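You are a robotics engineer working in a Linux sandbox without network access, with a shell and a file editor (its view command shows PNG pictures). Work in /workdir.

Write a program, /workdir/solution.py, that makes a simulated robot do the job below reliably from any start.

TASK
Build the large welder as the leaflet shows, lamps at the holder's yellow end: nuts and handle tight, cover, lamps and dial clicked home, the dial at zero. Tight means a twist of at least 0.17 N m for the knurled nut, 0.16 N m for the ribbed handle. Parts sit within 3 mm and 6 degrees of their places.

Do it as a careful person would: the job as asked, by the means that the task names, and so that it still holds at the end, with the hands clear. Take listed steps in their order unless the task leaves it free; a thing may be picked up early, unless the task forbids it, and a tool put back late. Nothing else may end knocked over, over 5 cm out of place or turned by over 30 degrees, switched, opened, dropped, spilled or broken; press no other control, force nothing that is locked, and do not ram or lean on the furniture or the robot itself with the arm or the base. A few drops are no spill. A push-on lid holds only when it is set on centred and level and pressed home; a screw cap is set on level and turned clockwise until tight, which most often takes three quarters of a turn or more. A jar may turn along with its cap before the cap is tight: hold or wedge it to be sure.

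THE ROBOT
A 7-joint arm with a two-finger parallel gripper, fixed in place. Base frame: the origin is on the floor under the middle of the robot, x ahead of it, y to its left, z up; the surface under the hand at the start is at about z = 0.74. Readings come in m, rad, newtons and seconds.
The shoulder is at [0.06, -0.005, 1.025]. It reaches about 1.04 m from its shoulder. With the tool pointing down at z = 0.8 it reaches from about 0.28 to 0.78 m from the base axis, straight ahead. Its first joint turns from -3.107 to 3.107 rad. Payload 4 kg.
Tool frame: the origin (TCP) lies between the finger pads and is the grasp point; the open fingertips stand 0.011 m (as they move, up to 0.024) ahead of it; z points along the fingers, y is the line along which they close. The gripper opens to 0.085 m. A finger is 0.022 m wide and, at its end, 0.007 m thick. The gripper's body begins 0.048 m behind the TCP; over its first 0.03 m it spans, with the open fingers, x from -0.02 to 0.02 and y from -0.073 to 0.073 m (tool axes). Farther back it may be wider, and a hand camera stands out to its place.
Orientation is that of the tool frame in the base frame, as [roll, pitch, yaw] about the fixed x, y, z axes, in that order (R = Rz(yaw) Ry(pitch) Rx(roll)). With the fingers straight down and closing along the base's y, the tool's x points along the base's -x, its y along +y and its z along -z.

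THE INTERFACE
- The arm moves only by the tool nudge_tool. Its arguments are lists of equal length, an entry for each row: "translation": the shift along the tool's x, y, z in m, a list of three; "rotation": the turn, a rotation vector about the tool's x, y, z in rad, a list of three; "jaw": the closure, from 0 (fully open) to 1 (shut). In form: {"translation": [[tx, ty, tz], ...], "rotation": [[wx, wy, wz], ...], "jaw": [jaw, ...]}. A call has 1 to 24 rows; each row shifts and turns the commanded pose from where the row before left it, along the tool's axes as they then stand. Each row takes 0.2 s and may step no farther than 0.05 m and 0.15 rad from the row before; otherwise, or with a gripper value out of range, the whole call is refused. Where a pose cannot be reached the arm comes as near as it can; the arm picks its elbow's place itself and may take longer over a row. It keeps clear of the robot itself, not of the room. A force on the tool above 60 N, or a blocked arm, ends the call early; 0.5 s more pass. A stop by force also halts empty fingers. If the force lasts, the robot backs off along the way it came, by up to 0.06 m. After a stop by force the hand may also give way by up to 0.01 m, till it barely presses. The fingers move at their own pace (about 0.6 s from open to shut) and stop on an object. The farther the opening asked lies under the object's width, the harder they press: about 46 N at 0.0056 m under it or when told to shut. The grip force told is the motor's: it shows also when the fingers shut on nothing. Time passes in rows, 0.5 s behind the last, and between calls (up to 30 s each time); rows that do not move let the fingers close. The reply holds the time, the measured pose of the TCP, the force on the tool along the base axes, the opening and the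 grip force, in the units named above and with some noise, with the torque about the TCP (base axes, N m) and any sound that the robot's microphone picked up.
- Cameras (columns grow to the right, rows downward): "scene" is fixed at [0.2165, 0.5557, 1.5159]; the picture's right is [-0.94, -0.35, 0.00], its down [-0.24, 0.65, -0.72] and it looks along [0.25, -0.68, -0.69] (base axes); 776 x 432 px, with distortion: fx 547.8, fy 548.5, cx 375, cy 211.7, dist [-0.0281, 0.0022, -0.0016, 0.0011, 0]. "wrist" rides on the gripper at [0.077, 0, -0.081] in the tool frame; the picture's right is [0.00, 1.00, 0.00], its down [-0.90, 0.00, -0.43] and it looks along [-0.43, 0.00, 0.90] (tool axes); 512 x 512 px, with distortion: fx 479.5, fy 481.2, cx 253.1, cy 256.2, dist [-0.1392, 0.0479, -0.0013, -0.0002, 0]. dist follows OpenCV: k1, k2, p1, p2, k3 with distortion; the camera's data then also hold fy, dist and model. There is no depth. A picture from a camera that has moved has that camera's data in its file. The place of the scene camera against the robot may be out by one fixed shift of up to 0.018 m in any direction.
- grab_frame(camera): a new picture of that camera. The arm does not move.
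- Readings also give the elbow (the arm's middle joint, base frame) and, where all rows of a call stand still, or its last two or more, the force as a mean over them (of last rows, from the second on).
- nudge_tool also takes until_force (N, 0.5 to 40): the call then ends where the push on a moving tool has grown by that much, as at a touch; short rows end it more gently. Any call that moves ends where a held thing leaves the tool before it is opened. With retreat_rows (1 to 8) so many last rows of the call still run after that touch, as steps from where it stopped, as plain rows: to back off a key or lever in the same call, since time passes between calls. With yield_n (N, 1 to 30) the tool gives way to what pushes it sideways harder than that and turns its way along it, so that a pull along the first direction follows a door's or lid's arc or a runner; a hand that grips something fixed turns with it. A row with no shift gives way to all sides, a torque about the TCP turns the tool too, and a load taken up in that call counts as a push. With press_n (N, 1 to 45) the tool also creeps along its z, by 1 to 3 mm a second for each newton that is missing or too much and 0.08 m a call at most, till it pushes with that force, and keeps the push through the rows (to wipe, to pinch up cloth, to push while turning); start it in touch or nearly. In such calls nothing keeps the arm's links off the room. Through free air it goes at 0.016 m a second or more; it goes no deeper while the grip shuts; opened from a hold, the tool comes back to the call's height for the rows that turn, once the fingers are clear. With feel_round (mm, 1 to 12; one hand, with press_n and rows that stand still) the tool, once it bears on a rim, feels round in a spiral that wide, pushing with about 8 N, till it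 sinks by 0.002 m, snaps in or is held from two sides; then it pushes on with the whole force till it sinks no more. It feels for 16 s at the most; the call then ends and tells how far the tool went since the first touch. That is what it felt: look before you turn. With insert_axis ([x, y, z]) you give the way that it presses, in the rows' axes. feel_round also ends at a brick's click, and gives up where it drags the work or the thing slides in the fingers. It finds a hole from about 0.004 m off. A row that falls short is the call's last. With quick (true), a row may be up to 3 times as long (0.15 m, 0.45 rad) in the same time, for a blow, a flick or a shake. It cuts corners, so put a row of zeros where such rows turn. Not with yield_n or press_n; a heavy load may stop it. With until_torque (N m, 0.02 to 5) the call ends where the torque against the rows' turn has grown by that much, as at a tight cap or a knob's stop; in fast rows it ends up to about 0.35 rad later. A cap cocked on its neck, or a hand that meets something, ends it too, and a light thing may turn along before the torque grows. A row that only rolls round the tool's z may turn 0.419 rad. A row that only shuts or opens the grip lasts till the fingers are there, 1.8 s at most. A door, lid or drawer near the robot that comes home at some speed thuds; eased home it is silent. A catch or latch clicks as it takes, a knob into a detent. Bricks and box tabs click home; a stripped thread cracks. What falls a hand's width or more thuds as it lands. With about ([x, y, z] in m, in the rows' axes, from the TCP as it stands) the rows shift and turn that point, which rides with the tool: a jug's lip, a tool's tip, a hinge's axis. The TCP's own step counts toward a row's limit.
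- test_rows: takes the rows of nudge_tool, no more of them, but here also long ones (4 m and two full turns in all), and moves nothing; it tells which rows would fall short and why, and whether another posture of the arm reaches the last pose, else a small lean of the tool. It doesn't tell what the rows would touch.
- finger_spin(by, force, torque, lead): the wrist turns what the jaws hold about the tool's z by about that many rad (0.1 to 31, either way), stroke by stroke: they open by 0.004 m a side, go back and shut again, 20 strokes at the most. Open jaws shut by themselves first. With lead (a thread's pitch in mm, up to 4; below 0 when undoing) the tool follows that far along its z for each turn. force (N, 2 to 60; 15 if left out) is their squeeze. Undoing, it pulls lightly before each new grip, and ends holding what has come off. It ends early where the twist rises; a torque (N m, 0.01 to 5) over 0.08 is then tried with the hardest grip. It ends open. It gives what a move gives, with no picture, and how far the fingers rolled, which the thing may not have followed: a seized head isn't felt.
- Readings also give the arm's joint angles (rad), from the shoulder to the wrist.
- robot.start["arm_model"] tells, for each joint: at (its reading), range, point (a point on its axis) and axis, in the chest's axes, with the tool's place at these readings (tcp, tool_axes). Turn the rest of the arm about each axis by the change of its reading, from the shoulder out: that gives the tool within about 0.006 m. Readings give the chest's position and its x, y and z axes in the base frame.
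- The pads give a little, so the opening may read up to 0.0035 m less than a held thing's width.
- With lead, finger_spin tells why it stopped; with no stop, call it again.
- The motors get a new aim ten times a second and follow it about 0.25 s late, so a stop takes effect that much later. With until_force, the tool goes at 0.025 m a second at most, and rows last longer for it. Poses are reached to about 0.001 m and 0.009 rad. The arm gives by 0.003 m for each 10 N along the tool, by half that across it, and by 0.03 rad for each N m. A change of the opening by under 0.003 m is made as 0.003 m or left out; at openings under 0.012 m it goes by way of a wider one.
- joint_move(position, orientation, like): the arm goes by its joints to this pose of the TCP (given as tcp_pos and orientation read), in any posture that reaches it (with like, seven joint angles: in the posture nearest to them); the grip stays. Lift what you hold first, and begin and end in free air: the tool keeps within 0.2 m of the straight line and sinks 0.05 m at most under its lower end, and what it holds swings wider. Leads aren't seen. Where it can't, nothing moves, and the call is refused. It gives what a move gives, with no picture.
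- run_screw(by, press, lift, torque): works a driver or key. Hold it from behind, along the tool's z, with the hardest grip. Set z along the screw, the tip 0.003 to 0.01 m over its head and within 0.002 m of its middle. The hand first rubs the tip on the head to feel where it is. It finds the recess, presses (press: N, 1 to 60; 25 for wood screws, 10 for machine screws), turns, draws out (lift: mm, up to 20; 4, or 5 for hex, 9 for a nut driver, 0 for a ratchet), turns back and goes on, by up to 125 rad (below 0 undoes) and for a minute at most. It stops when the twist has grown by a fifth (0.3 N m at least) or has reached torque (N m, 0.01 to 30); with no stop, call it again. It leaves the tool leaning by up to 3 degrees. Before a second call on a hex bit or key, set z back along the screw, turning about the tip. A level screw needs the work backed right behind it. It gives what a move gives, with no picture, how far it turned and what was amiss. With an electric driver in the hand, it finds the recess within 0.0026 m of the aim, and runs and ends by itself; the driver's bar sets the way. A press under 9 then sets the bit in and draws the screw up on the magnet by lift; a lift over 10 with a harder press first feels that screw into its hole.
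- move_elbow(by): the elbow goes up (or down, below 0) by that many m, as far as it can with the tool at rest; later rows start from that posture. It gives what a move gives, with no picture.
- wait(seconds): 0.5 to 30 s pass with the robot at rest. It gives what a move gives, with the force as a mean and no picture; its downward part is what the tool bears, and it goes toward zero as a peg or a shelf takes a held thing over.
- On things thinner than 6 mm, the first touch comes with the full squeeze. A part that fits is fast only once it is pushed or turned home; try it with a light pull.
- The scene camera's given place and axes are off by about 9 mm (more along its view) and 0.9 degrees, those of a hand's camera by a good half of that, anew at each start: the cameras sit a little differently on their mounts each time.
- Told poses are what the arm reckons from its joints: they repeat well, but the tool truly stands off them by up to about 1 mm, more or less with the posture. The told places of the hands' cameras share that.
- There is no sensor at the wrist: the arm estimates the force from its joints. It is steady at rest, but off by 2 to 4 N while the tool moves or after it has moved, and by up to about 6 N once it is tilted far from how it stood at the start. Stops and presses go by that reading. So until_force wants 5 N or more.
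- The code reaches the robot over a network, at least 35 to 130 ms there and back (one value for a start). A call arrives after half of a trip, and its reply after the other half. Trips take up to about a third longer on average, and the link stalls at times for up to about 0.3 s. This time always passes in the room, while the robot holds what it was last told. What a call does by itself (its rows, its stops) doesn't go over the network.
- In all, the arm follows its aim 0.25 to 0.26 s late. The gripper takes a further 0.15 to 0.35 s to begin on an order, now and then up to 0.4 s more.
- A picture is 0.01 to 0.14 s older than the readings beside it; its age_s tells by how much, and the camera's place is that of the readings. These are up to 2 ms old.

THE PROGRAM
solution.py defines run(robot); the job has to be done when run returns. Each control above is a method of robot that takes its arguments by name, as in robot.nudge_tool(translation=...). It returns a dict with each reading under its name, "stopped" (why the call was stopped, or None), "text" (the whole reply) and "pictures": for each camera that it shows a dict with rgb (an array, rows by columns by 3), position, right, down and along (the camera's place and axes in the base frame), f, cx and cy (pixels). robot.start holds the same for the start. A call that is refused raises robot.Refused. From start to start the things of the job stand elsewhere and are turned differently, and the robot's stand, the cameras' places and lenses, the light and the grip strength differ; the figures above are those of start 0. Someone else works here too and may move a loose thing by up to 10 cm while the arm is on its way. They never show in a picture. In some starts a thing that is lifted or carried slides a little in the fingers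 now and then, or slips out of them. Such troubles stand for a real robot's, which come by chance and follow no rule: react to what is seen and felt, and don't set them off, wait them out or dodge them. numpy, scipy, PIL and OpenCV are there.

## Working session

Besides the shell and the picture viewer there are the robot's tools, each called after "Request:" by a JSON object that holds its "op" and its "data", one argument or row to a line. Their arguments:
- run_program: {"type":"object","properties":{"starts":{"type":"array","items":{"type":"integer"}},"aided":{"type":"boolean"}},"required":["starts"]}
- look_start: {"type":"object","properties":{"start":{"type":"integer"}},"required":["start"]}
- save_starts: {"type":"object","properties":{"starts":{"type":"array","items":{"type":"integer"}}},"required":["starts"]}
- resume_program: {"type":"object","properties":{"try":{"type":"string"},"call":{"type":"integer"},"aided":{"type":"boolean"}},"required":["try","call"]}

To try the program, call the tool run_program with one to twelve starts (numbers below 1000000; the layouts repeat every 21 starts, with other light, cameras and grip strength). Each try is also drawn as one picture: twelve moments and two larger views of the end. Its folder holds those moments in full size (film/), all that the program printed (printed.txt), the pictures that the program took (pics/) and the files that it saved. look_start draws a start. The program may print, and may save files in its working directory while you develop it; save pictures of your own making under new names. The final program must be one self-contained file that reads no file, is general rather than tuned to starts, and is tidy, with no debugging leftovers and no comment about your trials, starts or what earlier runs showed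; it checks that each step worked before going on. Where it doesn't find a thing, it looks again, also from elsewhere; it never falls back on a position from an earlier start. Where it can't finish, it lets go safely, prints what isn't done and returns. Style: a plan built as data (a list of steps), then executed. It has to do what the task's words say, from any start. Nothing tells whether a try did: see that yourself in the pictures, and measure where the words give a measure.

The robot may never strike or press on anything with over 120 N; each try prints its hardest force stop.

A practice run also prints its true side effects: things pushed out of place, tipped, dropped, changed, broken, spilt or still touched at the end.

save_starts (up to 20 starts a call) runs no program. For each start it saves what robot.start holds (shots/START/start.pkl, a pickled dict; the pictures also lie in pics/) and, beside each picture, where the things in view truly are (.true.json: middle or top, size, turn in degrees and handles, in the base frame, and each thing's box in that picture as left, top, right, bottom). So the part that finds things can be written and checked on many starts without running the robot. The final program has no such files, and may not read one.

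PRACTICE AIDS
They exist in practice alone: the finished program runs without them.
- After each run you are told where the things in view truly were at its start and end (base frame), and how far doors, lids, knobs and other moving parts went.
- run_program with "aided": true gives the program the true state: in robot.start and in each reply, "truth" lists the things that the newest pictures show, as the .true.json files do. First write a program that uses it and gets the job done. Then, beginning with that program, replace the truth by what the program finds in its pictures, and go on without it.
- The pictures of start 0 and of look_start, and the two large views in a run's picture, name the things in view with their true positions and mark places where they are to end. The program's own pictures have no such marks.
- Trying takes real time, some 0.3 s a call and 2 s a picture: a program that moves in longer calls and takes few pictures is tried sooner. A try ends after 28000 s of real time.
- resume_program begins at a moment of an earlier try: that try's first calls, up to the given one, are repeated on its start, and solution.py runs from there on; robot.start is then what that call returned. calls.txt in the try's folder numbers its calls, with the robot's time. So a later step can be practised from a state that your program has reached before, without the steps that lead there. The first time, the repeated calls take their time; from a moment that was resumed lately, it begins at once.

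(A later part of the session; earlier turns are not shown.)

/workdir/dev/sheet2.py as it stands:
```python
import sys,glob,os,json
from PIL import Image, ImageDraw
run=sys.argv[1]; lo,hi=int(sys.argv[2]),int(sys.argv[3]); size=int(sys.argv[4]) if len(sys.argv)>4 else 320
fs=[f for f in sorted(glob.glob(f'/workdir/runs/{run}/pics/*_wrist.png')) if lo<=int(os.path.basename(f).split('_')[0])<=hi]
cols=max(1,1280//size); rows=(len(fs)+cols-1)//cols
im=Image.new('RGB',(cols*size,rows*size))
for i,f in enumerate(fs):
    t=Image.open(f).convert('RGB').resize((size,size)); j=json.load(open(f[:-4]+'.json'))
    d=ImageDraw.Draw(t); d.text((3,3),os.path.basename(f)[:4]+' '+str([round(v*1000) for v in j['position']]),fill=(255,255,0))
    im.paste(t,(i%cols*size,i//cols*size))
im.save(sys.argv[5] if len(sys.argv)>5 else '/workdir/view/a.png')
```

View /workdir/view/a.png

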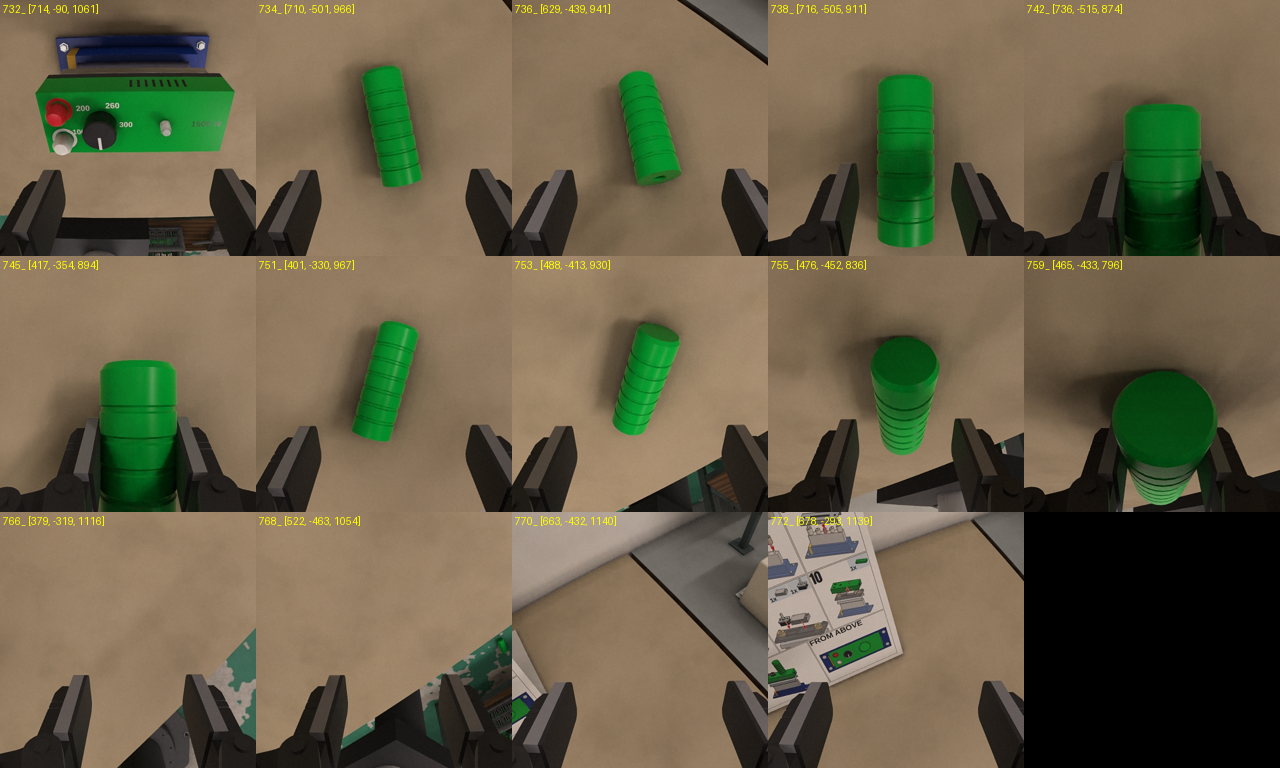

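View /workdir/view/c.png

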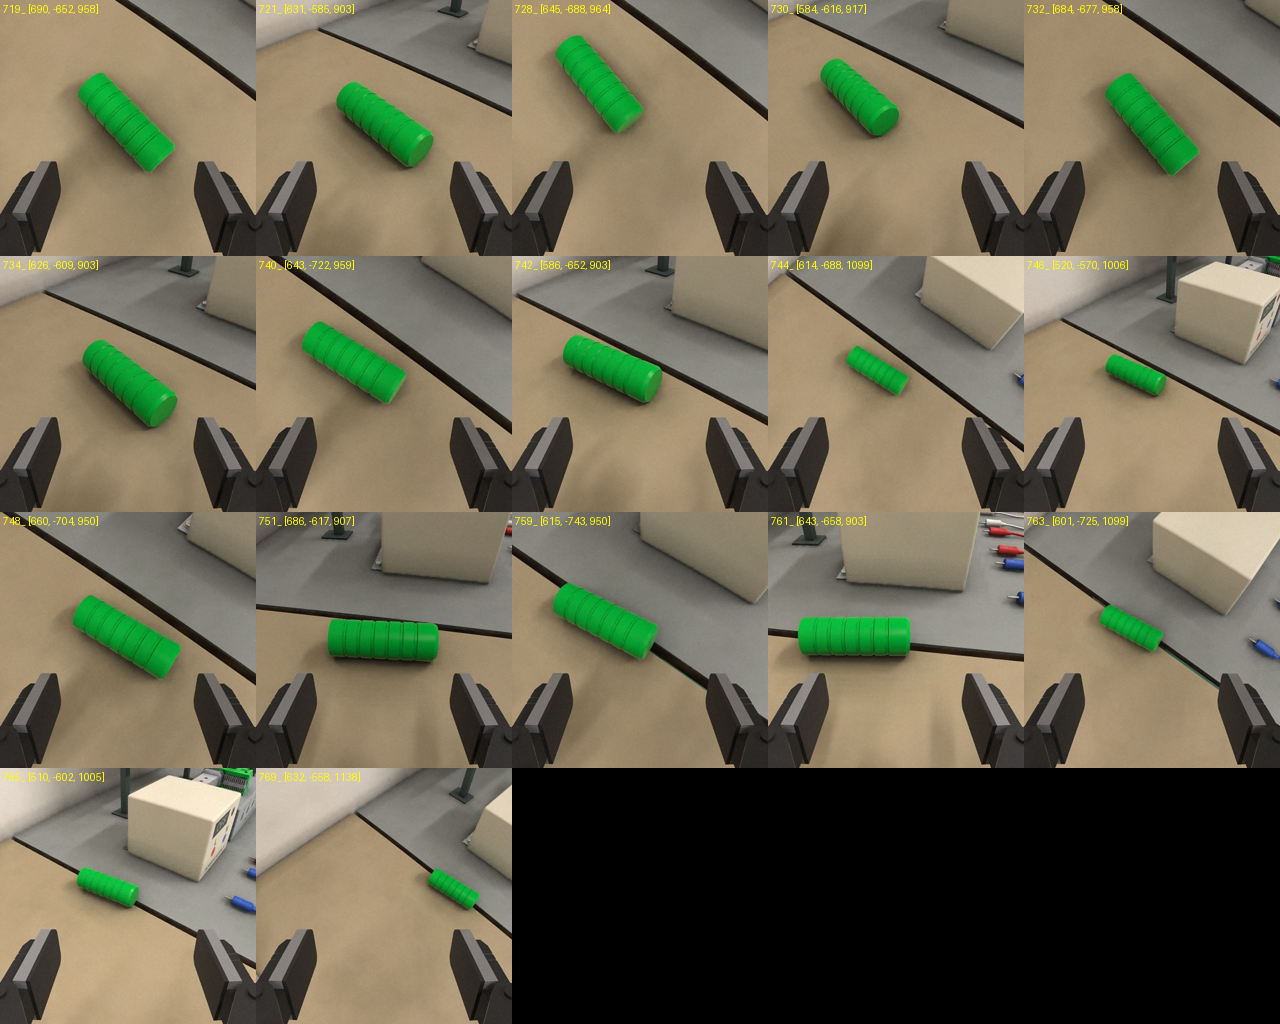

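View /workdir/view/b.png

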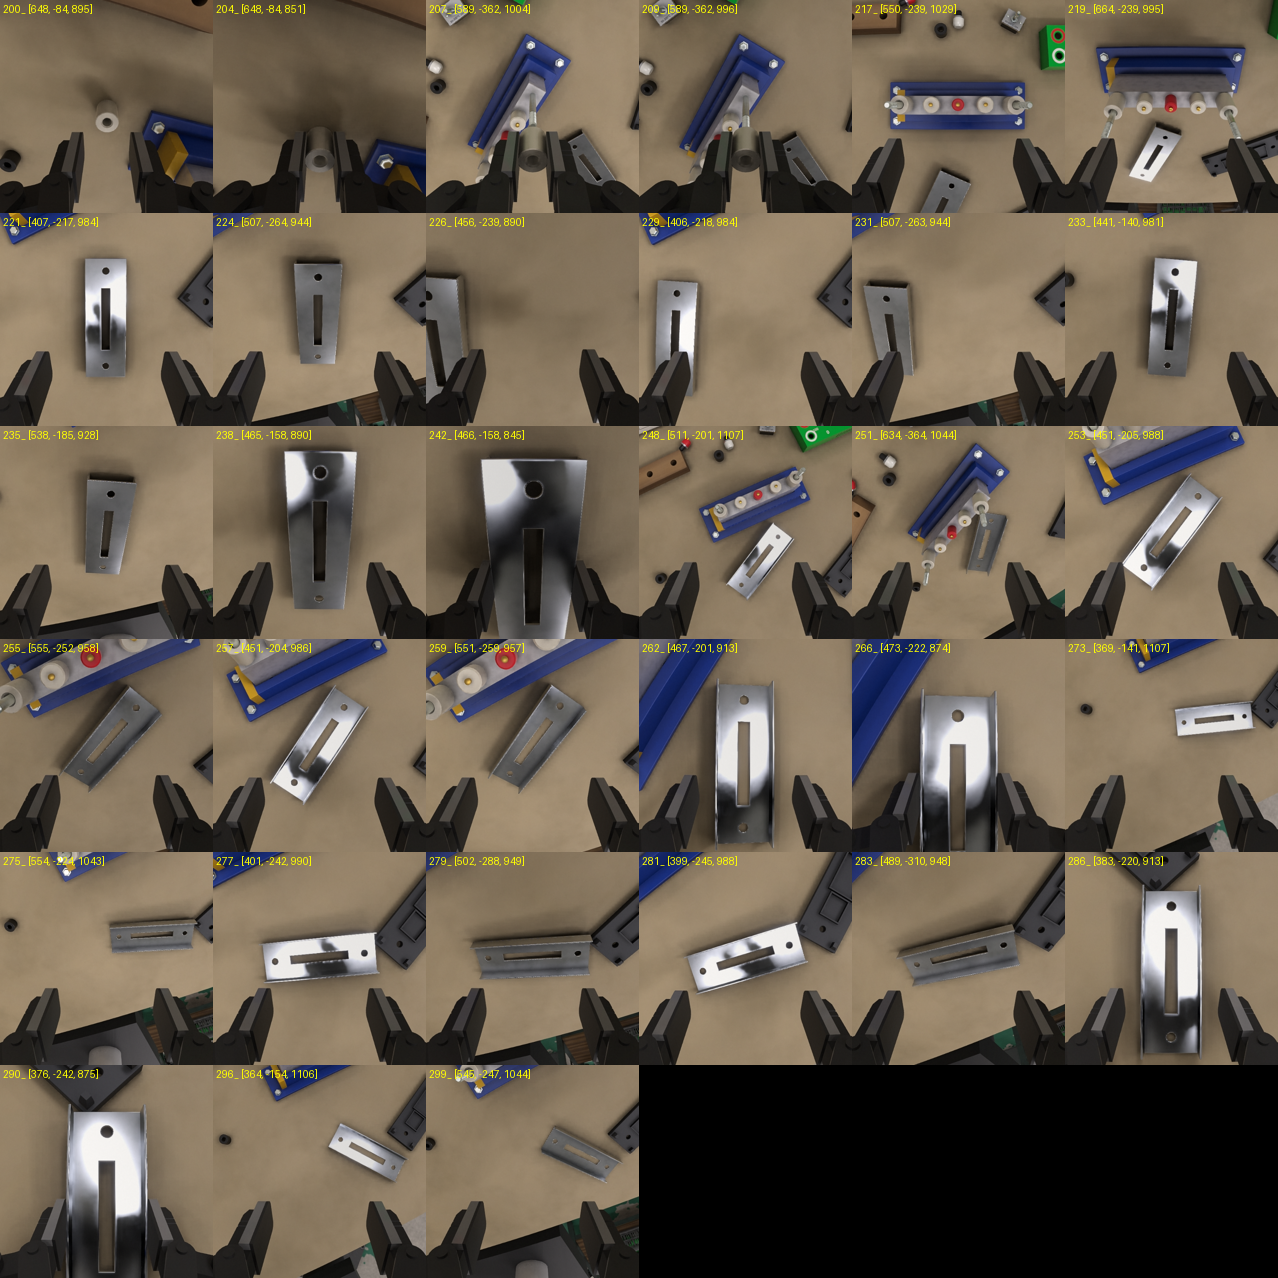

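```bash
cd /workdir; python3 dev/sheet2.py 027_start1054 300 345 256 view/b.png; sed -n 225,300p runs/027_start1054/calls.txt | tr '\n' ';' | sed 's/ s nudge_tool/n/g; s/ s grab_frame/G/g'; echo; ls -ld --time-style=full-iso runs/02[67]_* | awk '{print $7,$9}' | cut -c1-8,19- | tr '\n' ' '; echo; grep -n "^SHIELD\|^HANDLE\|^FLANGE\|^COVER" -A4 src/p1_geo.py; grep -n "def resting" -A22 src/*.py; cat dev/t78.py; cat runs/027_start1054/pics/301_wrist.json
```

```text
225 387.9G;226 395.7n;227 395.9G;228 397.2n;229 399.4n;230 401.4n;231 401.5G;232 403.4n;233 408.7n;234 411.5n;235 414.1 s wait;236 418.8n;237 419.0G;238 421.1n;239 421.2G;240 426.3n;241 426.5G;242 428.4n;243 428.6G;244 431.6n;245 431.8G;246 433.7n;247 433.9G;248 441.9n;249 442.0G;250 443.1n;251 445.4n;252 447.3n;253 447.4G;254 449.3n;255 454.7n;256 457.5n;257 460.1 s wait;258 464.0n;259 464.2G;260 466.6n;261 466.9G;262 472.0n;263 472.2G;264 474.1n;265 474.2G;266 477.3n;267 480.0 s joint_move;268 482.7n;269 482.9G;270 484.9n;271 485.0G;272 493.6n;273 493.7G;274 495.0n;275 497.3n;276 499.4n;277 499.6G;278 501.4n;279 507.0n;280 509.6n;281 509.8G;282 511.1n;283 513.5n;284 515.0n;285 517.0n;286 519.6n;287 525.0n;288 525.1G;289 527.0n;290 527.2G;291 531.4n;292 531.5G;293 533.6n;294 533.8G;295 539.2n;296 542.2n;297 542.3G;298 544.0n;299 544.1G;300 545.6n;
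18:02:10 runs/026_start62 18:10:16 runs/026_start65 18:04:45 runs/026_start66 18:04:05 runs/026_start71 18:02:17 runs/026_start73 17:58:25 runs/026_start74 18:04:10 runs/026_start77 18:01:26 runs/026_start78 18:03:18 runs/026_start79 18:04:35 runs/026_start80 18:03:57 runs/026_start81 18:10:12 runs/026_start82 19:51:40 runs/027_start1050 20:00:17 runs/027_start1051 19:56:23 runs/027_start1053 19:03:36 runs/027_start1054 19:55:00 runs/027_start1055 19:56:01 runs/027_start1056 19:59:59 runs/027_start1057 19:55:52 runs/027_start1059 19:55:07 runs/027_start1062 19:54:16 runs/027_start1063 19:59:13 runs/027_start1069 19:53:10 runs/027_start1070 
246:SHIELD = Kind("heat shield", Shape(
247-    slab(69.9, 23.9, 13.6, 14.8, GREY), *[box(-69.9, 69.9, 23.3 * j - 0.6, 23.3 * j + 0.6, 0, 13.6, SHINY) for j in SIDES],
248-    patch(-35.8, 35.8, -4.8, 4.8, 14.8), *[spot(3.6, 14.8, HOLE, STUD * i) for i in SIDES]),
249-    same=2, hold=(11, 8, 48))
250-SPACER = tube("short spacer", 8.7, 13.8, 4.2, BLACK, hold=(10, 7))
251:FLANGE = Kind("mounting flange", Shape(
252-    slab(75, 28.85, 0, 7.8, BLACK), *[spot(3.85, 7.8, HOLE, STUD * i) for i in SIDES],
253-    *pocket(-40.9, -12.9, 12), *pocket(-8, 42, 16.55),
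254-    *[box(67 * i - 2.8, 67 * i + 2.8, 21.9 * j - 2.8, 21.9 * j + 2.8, 7.8, 14.7, BLACK) for i in SIDES for j in SIDES]),
255-    alike=2, hold=(6, 5, 58))
--
267:COVER = Kind("cover", Shape(
268-    slab(74.8, 28.9, 0, 28, GREEN), spot(11, 28, WHITE, -59, -14), spot(11, 28, RED, -59, 14),
269-    *[spot(r, 28, colour, -59, 14 * j) for r, colour in ((6.75, GREEN), (4.5, HOLE)) for j in SIDES],
270-    spot(4.8, 28, HOLE, -26.9), rod(3.9, 28, 39.3, SHINY, 24)), alike=2, hold=(20, 13, 58))
271-DIAL = Kind("dial", Shape(rod(12.8, 0, 14.9, BLACK), rod(12.05, 14.9, 16, BLACK), patch(-1.4, 1.4, -12.6, -0.7, 16.3, WHITE)),
--
274:HANDLE = Kind("handle", Shape(
275-    rod(16.8, 0, 90.6, GREEN), rod(15, 90.6, 93, GREEN), rod(3.9, 0, 0.5, GREEN),
276-    *[spot(16.8, 13.3 + 12 * k, GREEN) for k in range(6)]), same=0, rests=(90, 0, 180), hold=(56, 16, 33.8))
277-
278-# The order of looking for things: a small one could be taken for a piece of a larger one.
src/p1_geo.py:317:def resting(kind, fallen=False, floor=TABLE):
src/p1_geo.py-318-    """The poses in which a kind rests, its centre over the origin: as usual, or on any face."""
src/p1_geo.py-319-    attitudes = [turn(np.radians(lean) * Y) for lean in kind.rests]
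src/p1_geo.py-320-    if fallen:
src/p1_geo.py-321-        sides = [turn(PI / 2 * Y) @ turn(PI / 2 * k * Z) for k in range(4 // (kind.same or 4))]
src/p1_geo.py-322-        attitudes = [np.eye(4), *sides] + [turn(PI * Y)] * (kind.ends == 1)
src/p1_geo.py-323-    return [pose(place(T, kind.shape.centre) * [-1, -1, 0] + (floor - place(T, kind.shape.corners)[:, 2].min()) * Z) @ T
src/p1_geo.py-324-            for T in attitudes]
src/p1_geo.py-325-
src/p1_geo.py-326-
src/p1_geo.py-327-def gap(one, other, enough):
src/p1_geo.py-328-    """The distance between two things, or enough where they are farther apart than that."""
src/p1_geo.py-329-    for a, b in ((one, other), (other, one)):
src/p1_geo.py-330-        if a.distance([b.centre])[0] > b.shape.radius + enough:
src/p1_geo.py-331-            return enough
src/p1_geo.py-332-    for a, b in ((one, other), (other, one)):
src/p1_geo.py-333-        points = place(inv(a.pose) @ b.pose, b.shape.wires)
src/p1_geo.py-334-        points = points[((points > a.shape.corners[0] - enough) & (points < a.shape.corners[-1] + enough)).all(1)]
src/p1_geo.py-335-        if len(points):
src/p1_geo.py-336-            enough = min(enough, a.shape.distance(points).min())
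src/p1_geo.py-337-    return enough
src/p1_geo.py-338-
src/p1_geo.py-339-
# replay the first surveys and compare with the run's own
import off as O, re
from off import *
class A: tool=np.eye(4)
O.log=lambda *a:None
for d in sorted(glob.glob('/workdir/runs/'+sys.argv[1])):
    r=Run(os.path.basename(d)); last=r.rec[-1]; L=open(d+'/log.txt').read()
    def vw(x):
        f=r.files[x['n'][0]-1]; p=json.load(open(f[:-3]+'json')); p['rgb']=cv2.imread(f)[:,:,::-1].copy(); return View(p,x['tool'],x['width'],x['tone'],last['mount'])
    old=[Thing(KIND[n],P,sc,lo) for n,P,sc,lo in r.rec[44]['things']]
    b=Bench(A()); b.things=old[:1]; b.holder=b.things[0]; b.take_stock([vw(x) for x in r.rec[22:44]])
    diff=[desc(t) for t in b.things if not any(o.kind is t.kind and norm(o.centre-t.centre)<.003 and (t.kind.same!=1 or apart(o.pose,t.pose)[1]<.2) for o in old)]
    t=[t for t in b.things if t.kind is THERMOSTAT][0]
    m=re.search(r'== thermostat(?:.*\n)*? *(\d+) +\d+ +seen thermostat \((.*?)\) yaw (\S+) lean 0.\d s (0.[3-9]\d)',L); s=''
    if m:
        c=int(m[1]); cs=r.calls(c-12,c)[-2:]; b2=Bench(A()); b2.things=r.things(cs[0]); b2.holder=b2.things[0]; p=[t for t in b2.things if t.kind is THERMOSTAT][0]
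        b2.refresh([r.view(x) for x in cs],p,.06); s='close %s->%.2f dyaw %.0f d %.1f'%(m[4],p.score,np.degrees(wrap(heading(p.pose[:3,0])-np.radians(float(m[3])))),norm((p.centre/MM-np.array(m[2].split(),float))[:2]))
    print(d[-11:],len(old),len(b.things),'%.2f'%t.score,s,diff,flush=True)
{"position": [0.3739, -0.2594, 0.988], "right": [-0.4547, -0.8906, 0.0008], "down": [-0.886, 0.4525, 0.102], "along": [-0.0913, 0.0456, -0.9948], "f": 479.5, "cx": 253.1, "cy": 256.2, "fy": 481.2, "dist": [-0.1392, 0.0479, -0.0013, -0.0002, 0], "model": "radial", "age_s": 0.036}
```

View /workdir/view/b.png

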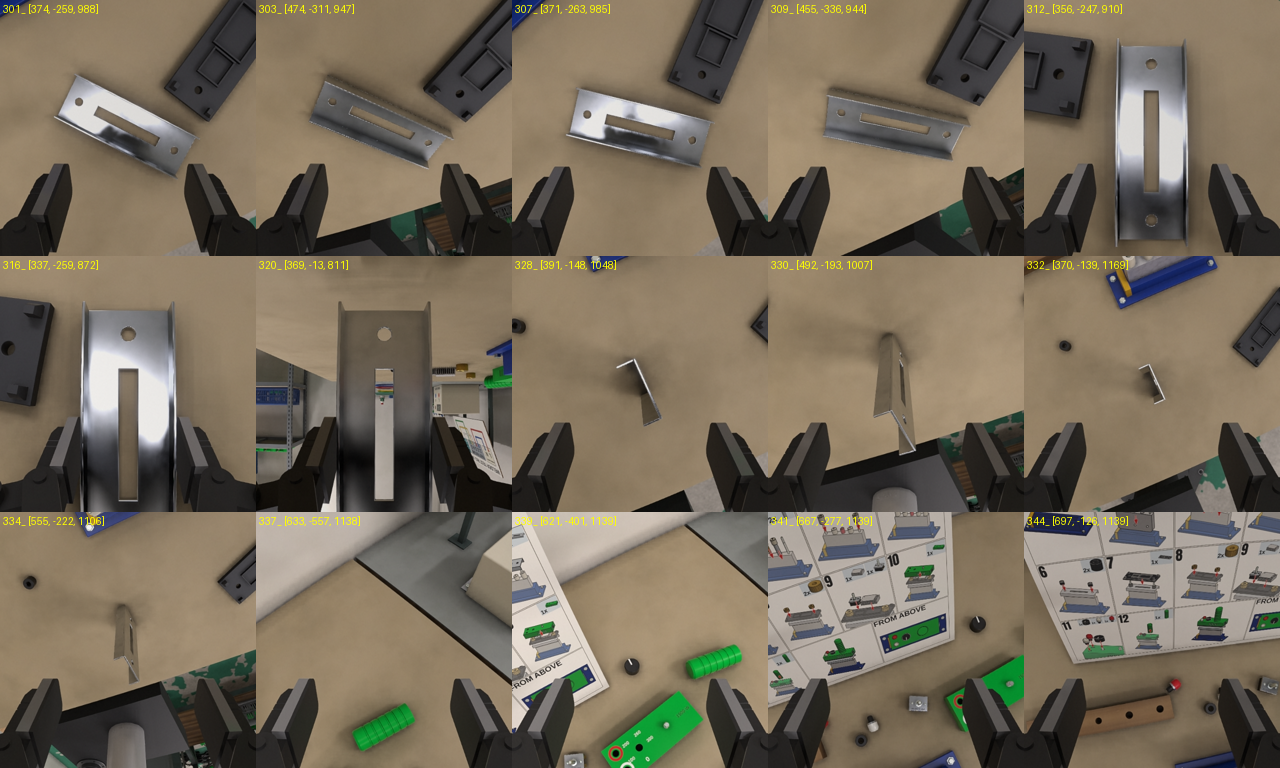

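```bash
cd /workdir; sed -n 205,446p src/p2_see.py; cat dev/sim.py
```

```text
    for view in views:
        colours, window = view.draw(thing, others)
        labels, free, within = view.labels[window], view.free[window], colours >= 0
        if not within.any():
            continue
        total += ((within + 0.5 * (colours == -3)) * view.open[window]).sum()
        counts += np.bincount(colours[within & free], minlength=len(COLOURS))
        hits += np.bincount(colours[within & free], SUITS[colours, labels][within & free], len(COLOURS))
        near, far = (cv2.dilate(np.uint8(within), np.ones((k, k), np.uint8)) > 0 for k in (3, 7))
        margin += (far & ~near & view.open[window]).sum()
        spill += (far & ~near & free & (colours == -1) & (labels != BENCH)).sum()
    weights = np.sqrt(counts) * np.where(np.isin(COLOURS, (SHINY, HOLE)), 0.4, 1)
    filled = (weights * hits / (counts + 1e-9)).sum() / (weights.sum() + 1e-9)
    return filled * (1 - 0.8 * spill / margin) * min(1, 2.5 * counts.sum() / total)


def rate(thing, views, others=()):
    thing.score = 1.15 * colour_score(thing, views, others) * edge_score(thing, views, others) if views else 0.0
    return thing


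def merit(thing, views, others=()):
    """The score, with a bonus for yellow where the model has brass: that tells two ends apart."""
    yellows = [np.zeros(10)]
    for view in views * (GOLD in thing.shape.colour and thing.kind.alike > 1):
        colours, window = view.draw(thing, others, cells=200)
        yellows.append(np.log(view.rgb[window][(colours == GOLD) & view.open[window]] + 8.0) @ (0.5, 0.5, -1) - 0.32)
    return rate(thing, views, others).score + np.clip(np.concatenate(yellows), -0.1, 0.5).mean()


def best_views(thing, views, most=4):
    """The views that show most of the thing, and largest."""
    probes = place(thing.pose, (thing.shape.corners + 2 * thing.shape.centre) / 3)
    worth = [view.shows(probes).mean() ** 2 / norm(view.eye - thing.centre) for view in views]
    return [views[i] for i in np.argsort(worth)[::-1][:most] if worth[i] > 0.3 * max(worth)]


def plan_view(thing):
    """Sample points of a thing at the origin as seen from above, with colours and weights;
    those just outside it expect bare bench."""
    reach = place(thing.pose, thing.shape.corners)[:, :2].max(0)
    step = np.clip(np.sqrt(np.prod(reach)) / 4, 2 * MM, 10 * MM)
    inner = np.vstack([grid(*(spread(-r, r, step) for r in reach)), place(thing.pose, thing.shape.middle[0])[:2]])
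    outer = grid(*(spread(-r - 1.2 * step, r + 1.2 * step, step) for r in reach))
    flat = np.vstack([inner, outer])
    depth, solid = thing.cast(np.c_[flat, np.full(len(flat), 2.0)], np.tile(-Z, (len(flat), 1)))
    hit = depth < np.inf
    top = np.flatnonzero(hit[:len(inner)])
    gaps = norm(flat[:, None] - flat[top], axis=2)
    rim = np.flatnonzero(~hit & (gaps.min(1) > 0.9 * step) & (gaps.min(1) < 1.9 * step))[::2]
    heights = 2.0 - depth[np.r_[top, top[gaps[rim].argmin(1)]]]
    colours = np.r_[thing.shape.colour[solid[top]], np.full(len(rim), BENCH)]
    weights = np.r_[np.full(len(top), 0.62 / len(top)), np.full(len(rim), 0.38 / len(rim))]
    return np.c_[flat[np.r_[top, rim]], heights], colours, weights


def scan(kind, rest, views, low, high, most):
    """The likeliest poses of a kind that rests in this way, its centre between two corners."""
    points, colours, weights = plan_view(Thing(kind, rest))
    cell = max(2 * MM, kind.shape.radius / 40)
    rim = int(kind.shape.radius * 1.5 / cell) + 4
    columns, rows = np.ceil((high - low)[:2] / cell).astype(int)
    size = (columns + 2 * rim, rows + 2 * rim)
    codes = [np.where(view.free, view.labels, len(SUITS) + np.uint8(~view.open)) for view in views]
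    layers = {}

    def layer(colour, level):
        if (colour, level) not in layers:
            x, y = low[:2] - rim * cell
            plane = np.array([[cell, 0, x], [0, cell, y], [0, 0, level * 2 * cell], [0, 0, 1]])
            neutral = 1.0 if colour == BENCH else 0.33
            votes = np.uint8(100 * np.c_[np.r_[SUITS[colour], 0.2 * neutral, 0], [1] * len(SUITS) + [0.2, 0]])
            sums = np.zeros((size[1], size[0], 2), np.float32)
            for view, code in zip(views, codes):
                seen = cv2.warpPerspective(code, LENS @ (inv(view.pose) @ plane)[:3], size, borderValue=len(votes) - 1,
                                           flags=cv2.INTER_NEAREST | cv2.WARP_INVERSE_MAP)
                sums += cv2.LUT(cv2.merge([seen, seen]), np.resize(votes, (256, 1, 2)))
            layers[colour, level] = (sums[..., 0] + 30 * neutral) / (sums[..., 1] + 30)
        return layers[colour, level]

    period = 2 * PI if abs(rest[2, 2]) < 0.9 else 2 * PI / (kind.same or np.inf)
    best, best_yaw = np.zeros((2, rows, columns), np.float32)
    for yaw in spread(0, period, np.clip(2.2 * cell / kind.shape.radius, 0.05, 0.4)):
        total = np.zeros_like(best)
        shifts = np.rint(place(turn(yaw * Z), points)[:, :2] / cell).astype(int) + rim
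        for (i, j), height, colour, weight in zip(shifts, points[:, 2], colours, weights):
            cv2.scaleAdd(layer(colour, round(height / 2 / cell))[j:j + rows, i:i + columns], weight, total, total)
        best_yaw[total > best] = yaw
        best = np.maximum(best, total)
    found = []
    while len(found) < most and best.max() > 0.5:
        j, i = np.unravel_index(best.argmax(), best.shape)
        found.append(Thing(kind, pose((low[0] + i * cell, low[1] + j * cell, 0)) @ turn(best_yaw[j, i] * Z) @ rest, best[j, i]))
        cv2.circle(best, (int(i), int(j)), int(0.5 * kind.shape.radius / cell), 0, -1)
    return found


def floors(kind, low, high, known, fallen):
    """Heights at which a kind may rest between two corners, each with the corners of its area."""
    levels = [(TABLE + rise, low, high) for rise in ((0, 0.012) if kind.shape.radius < 0.035 else (0,))]
    for thing in known * fallen:
        corners = place(thing.pose, thing.shape.corners)
        area = np.maximum(low, corners.min(0)), np.minimum(high, corners.max(0))
        if thing.pose[2, 2] > 0.99 and thing.shape.radius > 0.06 and min((area[1] - area[0])[:2]) > 0.005:
            widest = np.argsort(-thing.shape.half[:, :2].prod(1))[:1 + (thing.kind is HOLDER)]
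            levels += [(thing.pose[2, 3] + top, *area) for top in thing.shape.high[widest, 2]]
    return levels


def search(kinds, views, low, high, known, fallen, least, options=()):
    """Finds one thing for each entry of kinds, with its centre between two corners. The best
    match is taken first and its pixels are then no longer free for the others."""
    options, spares = list(options), 2 + fallen * int(14 * norm(high - low))
    for kind in dict.fromkeys(kinds):
        guesses = [guess for floor, *area in floors(kind, low, high, known, fallen) for rest in resting(kind, fallen, floor)
                   for guess in scan(kind, rest, views, *area, kinds.count(kind) + 1 + spares * (floor == TABLE))]
        for guess in guesses:
            guess.score = colour_score(guess, best_views(guess, views, 2), beside(guess, known, 0.02))
        for guess in sorted(guesses, key=lambda guess: fallen * oddness(guess, known) - guess.score)[:8 + 8 * fallen]:
            if guess.score > 0.15:
                seen = settle(guess, views, beside(guess, known))
                options += [seen] * all(not sunk(seen, other) for other in known if other.kind is not RACK)
    wanted, found = list(kinds), []
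    while options:
        best = max(options, key=lambda option: option.score - oddness(option, known))
        if best.score < least:
            break
        found.append(best)
        wanted.remove(best.kind)
        for view in views:
            view.explain(best)
        options = [option for option in options if option.kind in wanted and not overlap(option, best)]
        for option in beside(best, options, 0.04):
            rate(option, best_views(option, views), beside(option, known + found))
    return found


def beside(thing, things, gap=0.08):
    return [other for other in things if other is not thing and other.distance([thing.centre])[0] < thing.shape.radius + gap]


def floats(thing, others):
    return headroom([thing]) > 0.004 and all(other.cast(thing.centre, -Z[None])[0][0] == np.inf for other in others)


def oddness(thing, others):
    """By how much this pose has to fit better than a usual one. A plain underside fits almost anything."""
    overturned, buried = thing.pose[2, 2] < -0.9, headroom([thing]) < -0.005
    return 0.08 * floats(thing, others) + thing.fallen * (0.08 + 0.07 * overturned + 0.15 * buried)


def sunk(thing, other):
    """Whether the other one is in the way of the thing's core, or of the plumb line through it."""
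    half, core = thing.centre[2] - TABLE - headroom([thing]), 0.5 * min(thing.shape.corners[-1] - thing.shape.centre)
    return (other.distance([thing.centre])[0] < core
            or other.cast(thing.centre + (half - 0.001) * Z, -Z[None])[0][0] < 2 * half - 0.006)


def overlap(one, other):
    return min(one.distance([other.centre])[0], other.distance([one.centre])[0]) < 0


def variants(thing):
    """The poses that could be taken for this one: turned about z, or end for end."""
    kind, lying = thing.kind, abs(thing.pose[2, 2]) < 0.5
    axis, turns = (Z, 2) if lying else (Y, 2) if 180 in kind.rests else (Z, min(kind.alike, 2 if thing.fallen else 24))
    return [Thing(kind, twisted(thing.pose, np.r_[0, 0, 0, axis * 2 * PI * k / turns], thing.centre)) for k in range(turns)]


def settle(thing, views, others=(), rise=0.0005):
    """The best fit among a rough pose and its variants."""
    views = best_views(thing, views)
    freedom = slide(thing, 0.004 if len(views) > 1 and thing.shape.radius < 0.035 else rise)
    options = variants(thing)
    if len(options) > 4:
        options = variants(fit(thing, views, freedom, others))
        options = sorted(options, key=lambda option: -colour_score(option, views))[:2]
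    worth = partial(merit, views=views, others=others)
    options = sorted((fit(option, views, freedom, others) for option in options), key=worth)[-2:]
    guesses = [option.pose @ pose(shift * MM) for option in options for shift in thing.kind.echoes]
    if thing.fallen and options[-1].score > 0.4:
        guesses += [pose(height * Z) @ options[-1].pose for height in (0.005, 0.01)]
    echoes = [fit(Thing(thing.kind, guess), views, freedom, others) for guess in guesses]
    return max(options + echoes, key=worth) if echoes else options[-1]


LOOSE = np.diag([0.02] * 3 + [0.05] * 3)
LEEWAY = np.r_[0.006, 0.006, 0.01, [0.012] * 3, 0.02, 0.02, 0.001, 1e-4, 1e-4, 0.1]


def corrected(holder, errors):
    """The camera's mount and the holder, given six errors of each."""
    mount = twisted(np.eye(4), errors[:6], np.zeros(3))
    return mount, Thing(HOLDER, twisted(holder.pose, errors[6:], holder.centre), loose=False)


def rough_errors(holder, views):
    """A first guess of those errors, from the holder as each view has it."""
    seen = []
    for view in views:
        for guess in scan(HOLDER, *resting(HOLDER), [view], holder.centre - 0.05, holder.centre + 0.05, 1):
            own = rate(fit(settle(guess, [view]), [view], LOOSE, blurs=(4, 4, 3, 3, 2, 2, 1, 1)), [view])
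            if own.score > 0.5:
                seen.append((view, view.project(place(own.pose, own.shape.corners))))

    def misfit(errors):
        mount, moved = corrected(holder, errors)
        local = [place(inv(view.told @ mount) @ moved.pose, moved.shape.corners) for view, _ in seen]
        offsets = [FOCAL * p[:, :2] / p[:, 2:] + LENS[:2, 2] - pixels for p, (_, pixels) in zip(local, seen)]
        return np.r_[np.ravel(offsets), errors / LEEWAY]

    return least_squares(misfit, np.zeros(12), x_scale=LEEWAY, loss="soft_l1").x


def fine_errors(holder, views, errors):
    """Improves the errors by the edges of holder and fingers; also gives how well these then agree."""
    for blur in (4, 4, 3, 3, 2, 2, 1.5, 1.5, 1, 1, 0.8, 0.8, 0.8):
        mount, moved = corrected(holder, errors)
        stiffness, pull, agreement = np.diag(LEEWAY ** -2.0), -errors / LEEWAY ** 2, 0.0
        for view in views:
            view.remount(mount)
            for thing in (moved, view.fingers):
                points, slopes, offsets, weights = edge_terms(thing, view, blur)
                camera = -jacobian(place(inv(view.pose), points), slopes @ view.pose[:3, :3], 0)
                J = np.c_[camera, (thing is moved) * jacobian(points, slopes, holder.centre)]
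                stiffness = stiffness + (J.T * weights) @ J / blur ** 2
                pull = pull + J.T @ (weights * offsets) / blur ** 2
                agreement += weights.sum()
        errors = errors + np.linalg.solve(stiffness, pull) * (1.4 if blur > 1 else 1)
    return errors, agreement


def calibrate(holder, views):
    """Fits the camera's place on the hand and the holder's on the bench together. The fingers
    have several edges side by side, so that is tried with the camera swung a little to each side."""
    best = fine_errors(holder, views, rough_errors(holder, views))
    for reach in (0.004, 0.0025, 0.0015):
        for x, y, z in reach * np.vstack([np.eye(3), -np.eye(3)]):
            other = fine_errors(holder, views, best[0] + np.r_[x, y, z / 2, y / 0.3, -x / 0.3, [0] * 7])
            other[1] > best[1] + 20 and log("calib", round(best[1]), round(other[1]))  #DEV
            best = max(best, other, key=lambda option: option[1])
    return corrected(holder, best[0])
# planning-only run of the whole job on known layouts: python3 sim.py [-v] starts
import off as O
from off import *
V='-v' in sys.argv
def layout(i):
    th=[Thing(KIND[n],T,.7) for n,T,s in pickle.load(open(f'found{i}.pkl','rb'))]
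    dz=TABLE-th[0].pose[2,3]
    for t in th:
        t.pose=raised(t.pose,dz)
    for t in th:
        t.loose=bool(t.kind.hold)
        if t.loose and .004<headroom([t]) and floats(t,[o for o in th if o is not t]): t.pose=raised(t.pose,-headroom([t]))
    return th
class Rob:
    Refused=KeyError
    def __init__(s): s.T=tool_for([0,.1,0,1.6,0,1.4,0]); s.w=.085; s.rows=0; s.q=joints_for(s.T); s.start=s.reply()
    def reply(s,**k): return dict(tcp_pos=s.T[:3,3],orientation=Rotation.from_matrix(s.T[:3,:3]).as_euler('xyz'),gripper_width=s.w,gripper_force=40,wrist_force=[0,0,0],wrist_torque=0,stopped=None,text='',**{'joint angles':s.q,'fingers rolled':0,'strokes':1})|k
    def nudge_tool(s,translation,rotation,jaw,**k):
        for t,r in zip(translation,rotation):
            assert norm(t)<=.05 and norm(r)<=.15
            s.T=s.T@pose(t)@turn(r); s.rows+=1
            q=joints_for(s.T,-.02,s.q); s.q=s.q if q is None else q
            if joints_for(s.T,-.02) is None and not getattr(s,'bad',0)==s.rows-1: out.append('UNREACH')
            if joints_for(s.T,-.02) is None: s.bad=s.rows
        s.w=OPEN*(1-jaw[-1]); h=s.job.hand
        if jaw[-1]==1 and h.grip and not s.pressing: s.w=h.grip.width
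        return s.reply(heard='snap' if k.get('press_n',0)>12 else None)
    def wait(s,**k): return s.reply()
    def finger_spin(s,**k): return s.reply(stopped='torque asked')
class VW:
    def __init__(s,a): s.tool=a.tool; s.width=a.width; s.pose=s.tool@CAMERA; s.eye=s.pose[:3,3]
O.fit=lambda t,*a,**k: Thing(t.kind,t.pose)
def _rate(t,*a): t.score=.7; return t
O.rate=_rate; O.settle=lambda t,*a,**k:Thing(t.kind,t.pose,.7); O.edge_score=lambda *a:.7
Bench.snap=lambda s:VW(s.arm); Bench.refresh=lambda s,v,p,r:setattr(p,'score',.7); Bench.take_stock=lambda s,v:[setattr(t,'score',.7) for t in s.things]; Bench.photograph=lambda s:(0,0,0); Bench.develop=lambda *a:0
_click=Job.click
def click(s,*a):
    s.arm.robot.pressing=True; r=_click(s,*a); s.arm.robot.pressing=False; return r
Job.click=click
_ins=Job.insert
def insert(s,step,goal):
    _ins(s,step,goal); s.tried=getattr(s,'tried',set()); first=step.name not in s.tried; s.tried.add(step.name)
    return 0 if first and FLIPS else .006
Job.insert=insert; FLIPS='-f' in sys.argv
out=[]; cur=['']
def lg(*a):
    s=' '.join(map(str,a)).strip()
    if s.startswith('TROUBLE'): m=cur[0]+':!'+s[8:]; m in out or out.append(m)
    elif s.startswith('STAGE'): out.append(cur[0]+':stage'+'R'*('ROUGH' in s)+('('+s[6:10]+')' if s[6:10] not in cur[0] else ''))
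    elif s.startswith('RAKE'): out.append(cur[0]+':rake')
    elif V and s.startswith('last') and not s.endswith(' 0'): out.append(cur[0]+':'+s.split()[-1])
O.log=lg
def simulate(th,steps=PLAN):
    r=Rob(); r.pressing=False; job=r.job=Job(r); job.bench.things=th; job.bench.holder=th[0]; job.bench.bounds=[Thing(k,th[0].pose,loose=False) for k in NEXT_DOOR]; job.fitted['holder']=th[0]
    cur[0]='room'; job.persist(job.make_room,np.eye(4))
    for st in steps:
        cur[0]=st.name.replace('second ','2').replace('first ','1')[:7]
        try: job.carry_out(st)
        except Trouble as e:
            p=[t for t in job.bench.things if t.kind is st.kind and t.loose]; out.append('FAIL '+(desc(p[0])[:-7] if p else ''))
            if not p: break
            p[0].pose=job.seat(st); p[0].loose=False; job.fitted[st.name]=p[0]
    try: job.withdraw()
    except Trouble as e: out.append('WITHDRAW '+str(e))
    return job
if __name__=='__main__':
    for i in [int(a) for a in sys.argv[1:] if a[0]!='-']:
        out.clear(); t0=time.time(); job=simulate(layout(i)); print(i,'%.0fs'%(time.time()-t0),job.arm.robot.rows,'; '.join(out),flush=True)
```

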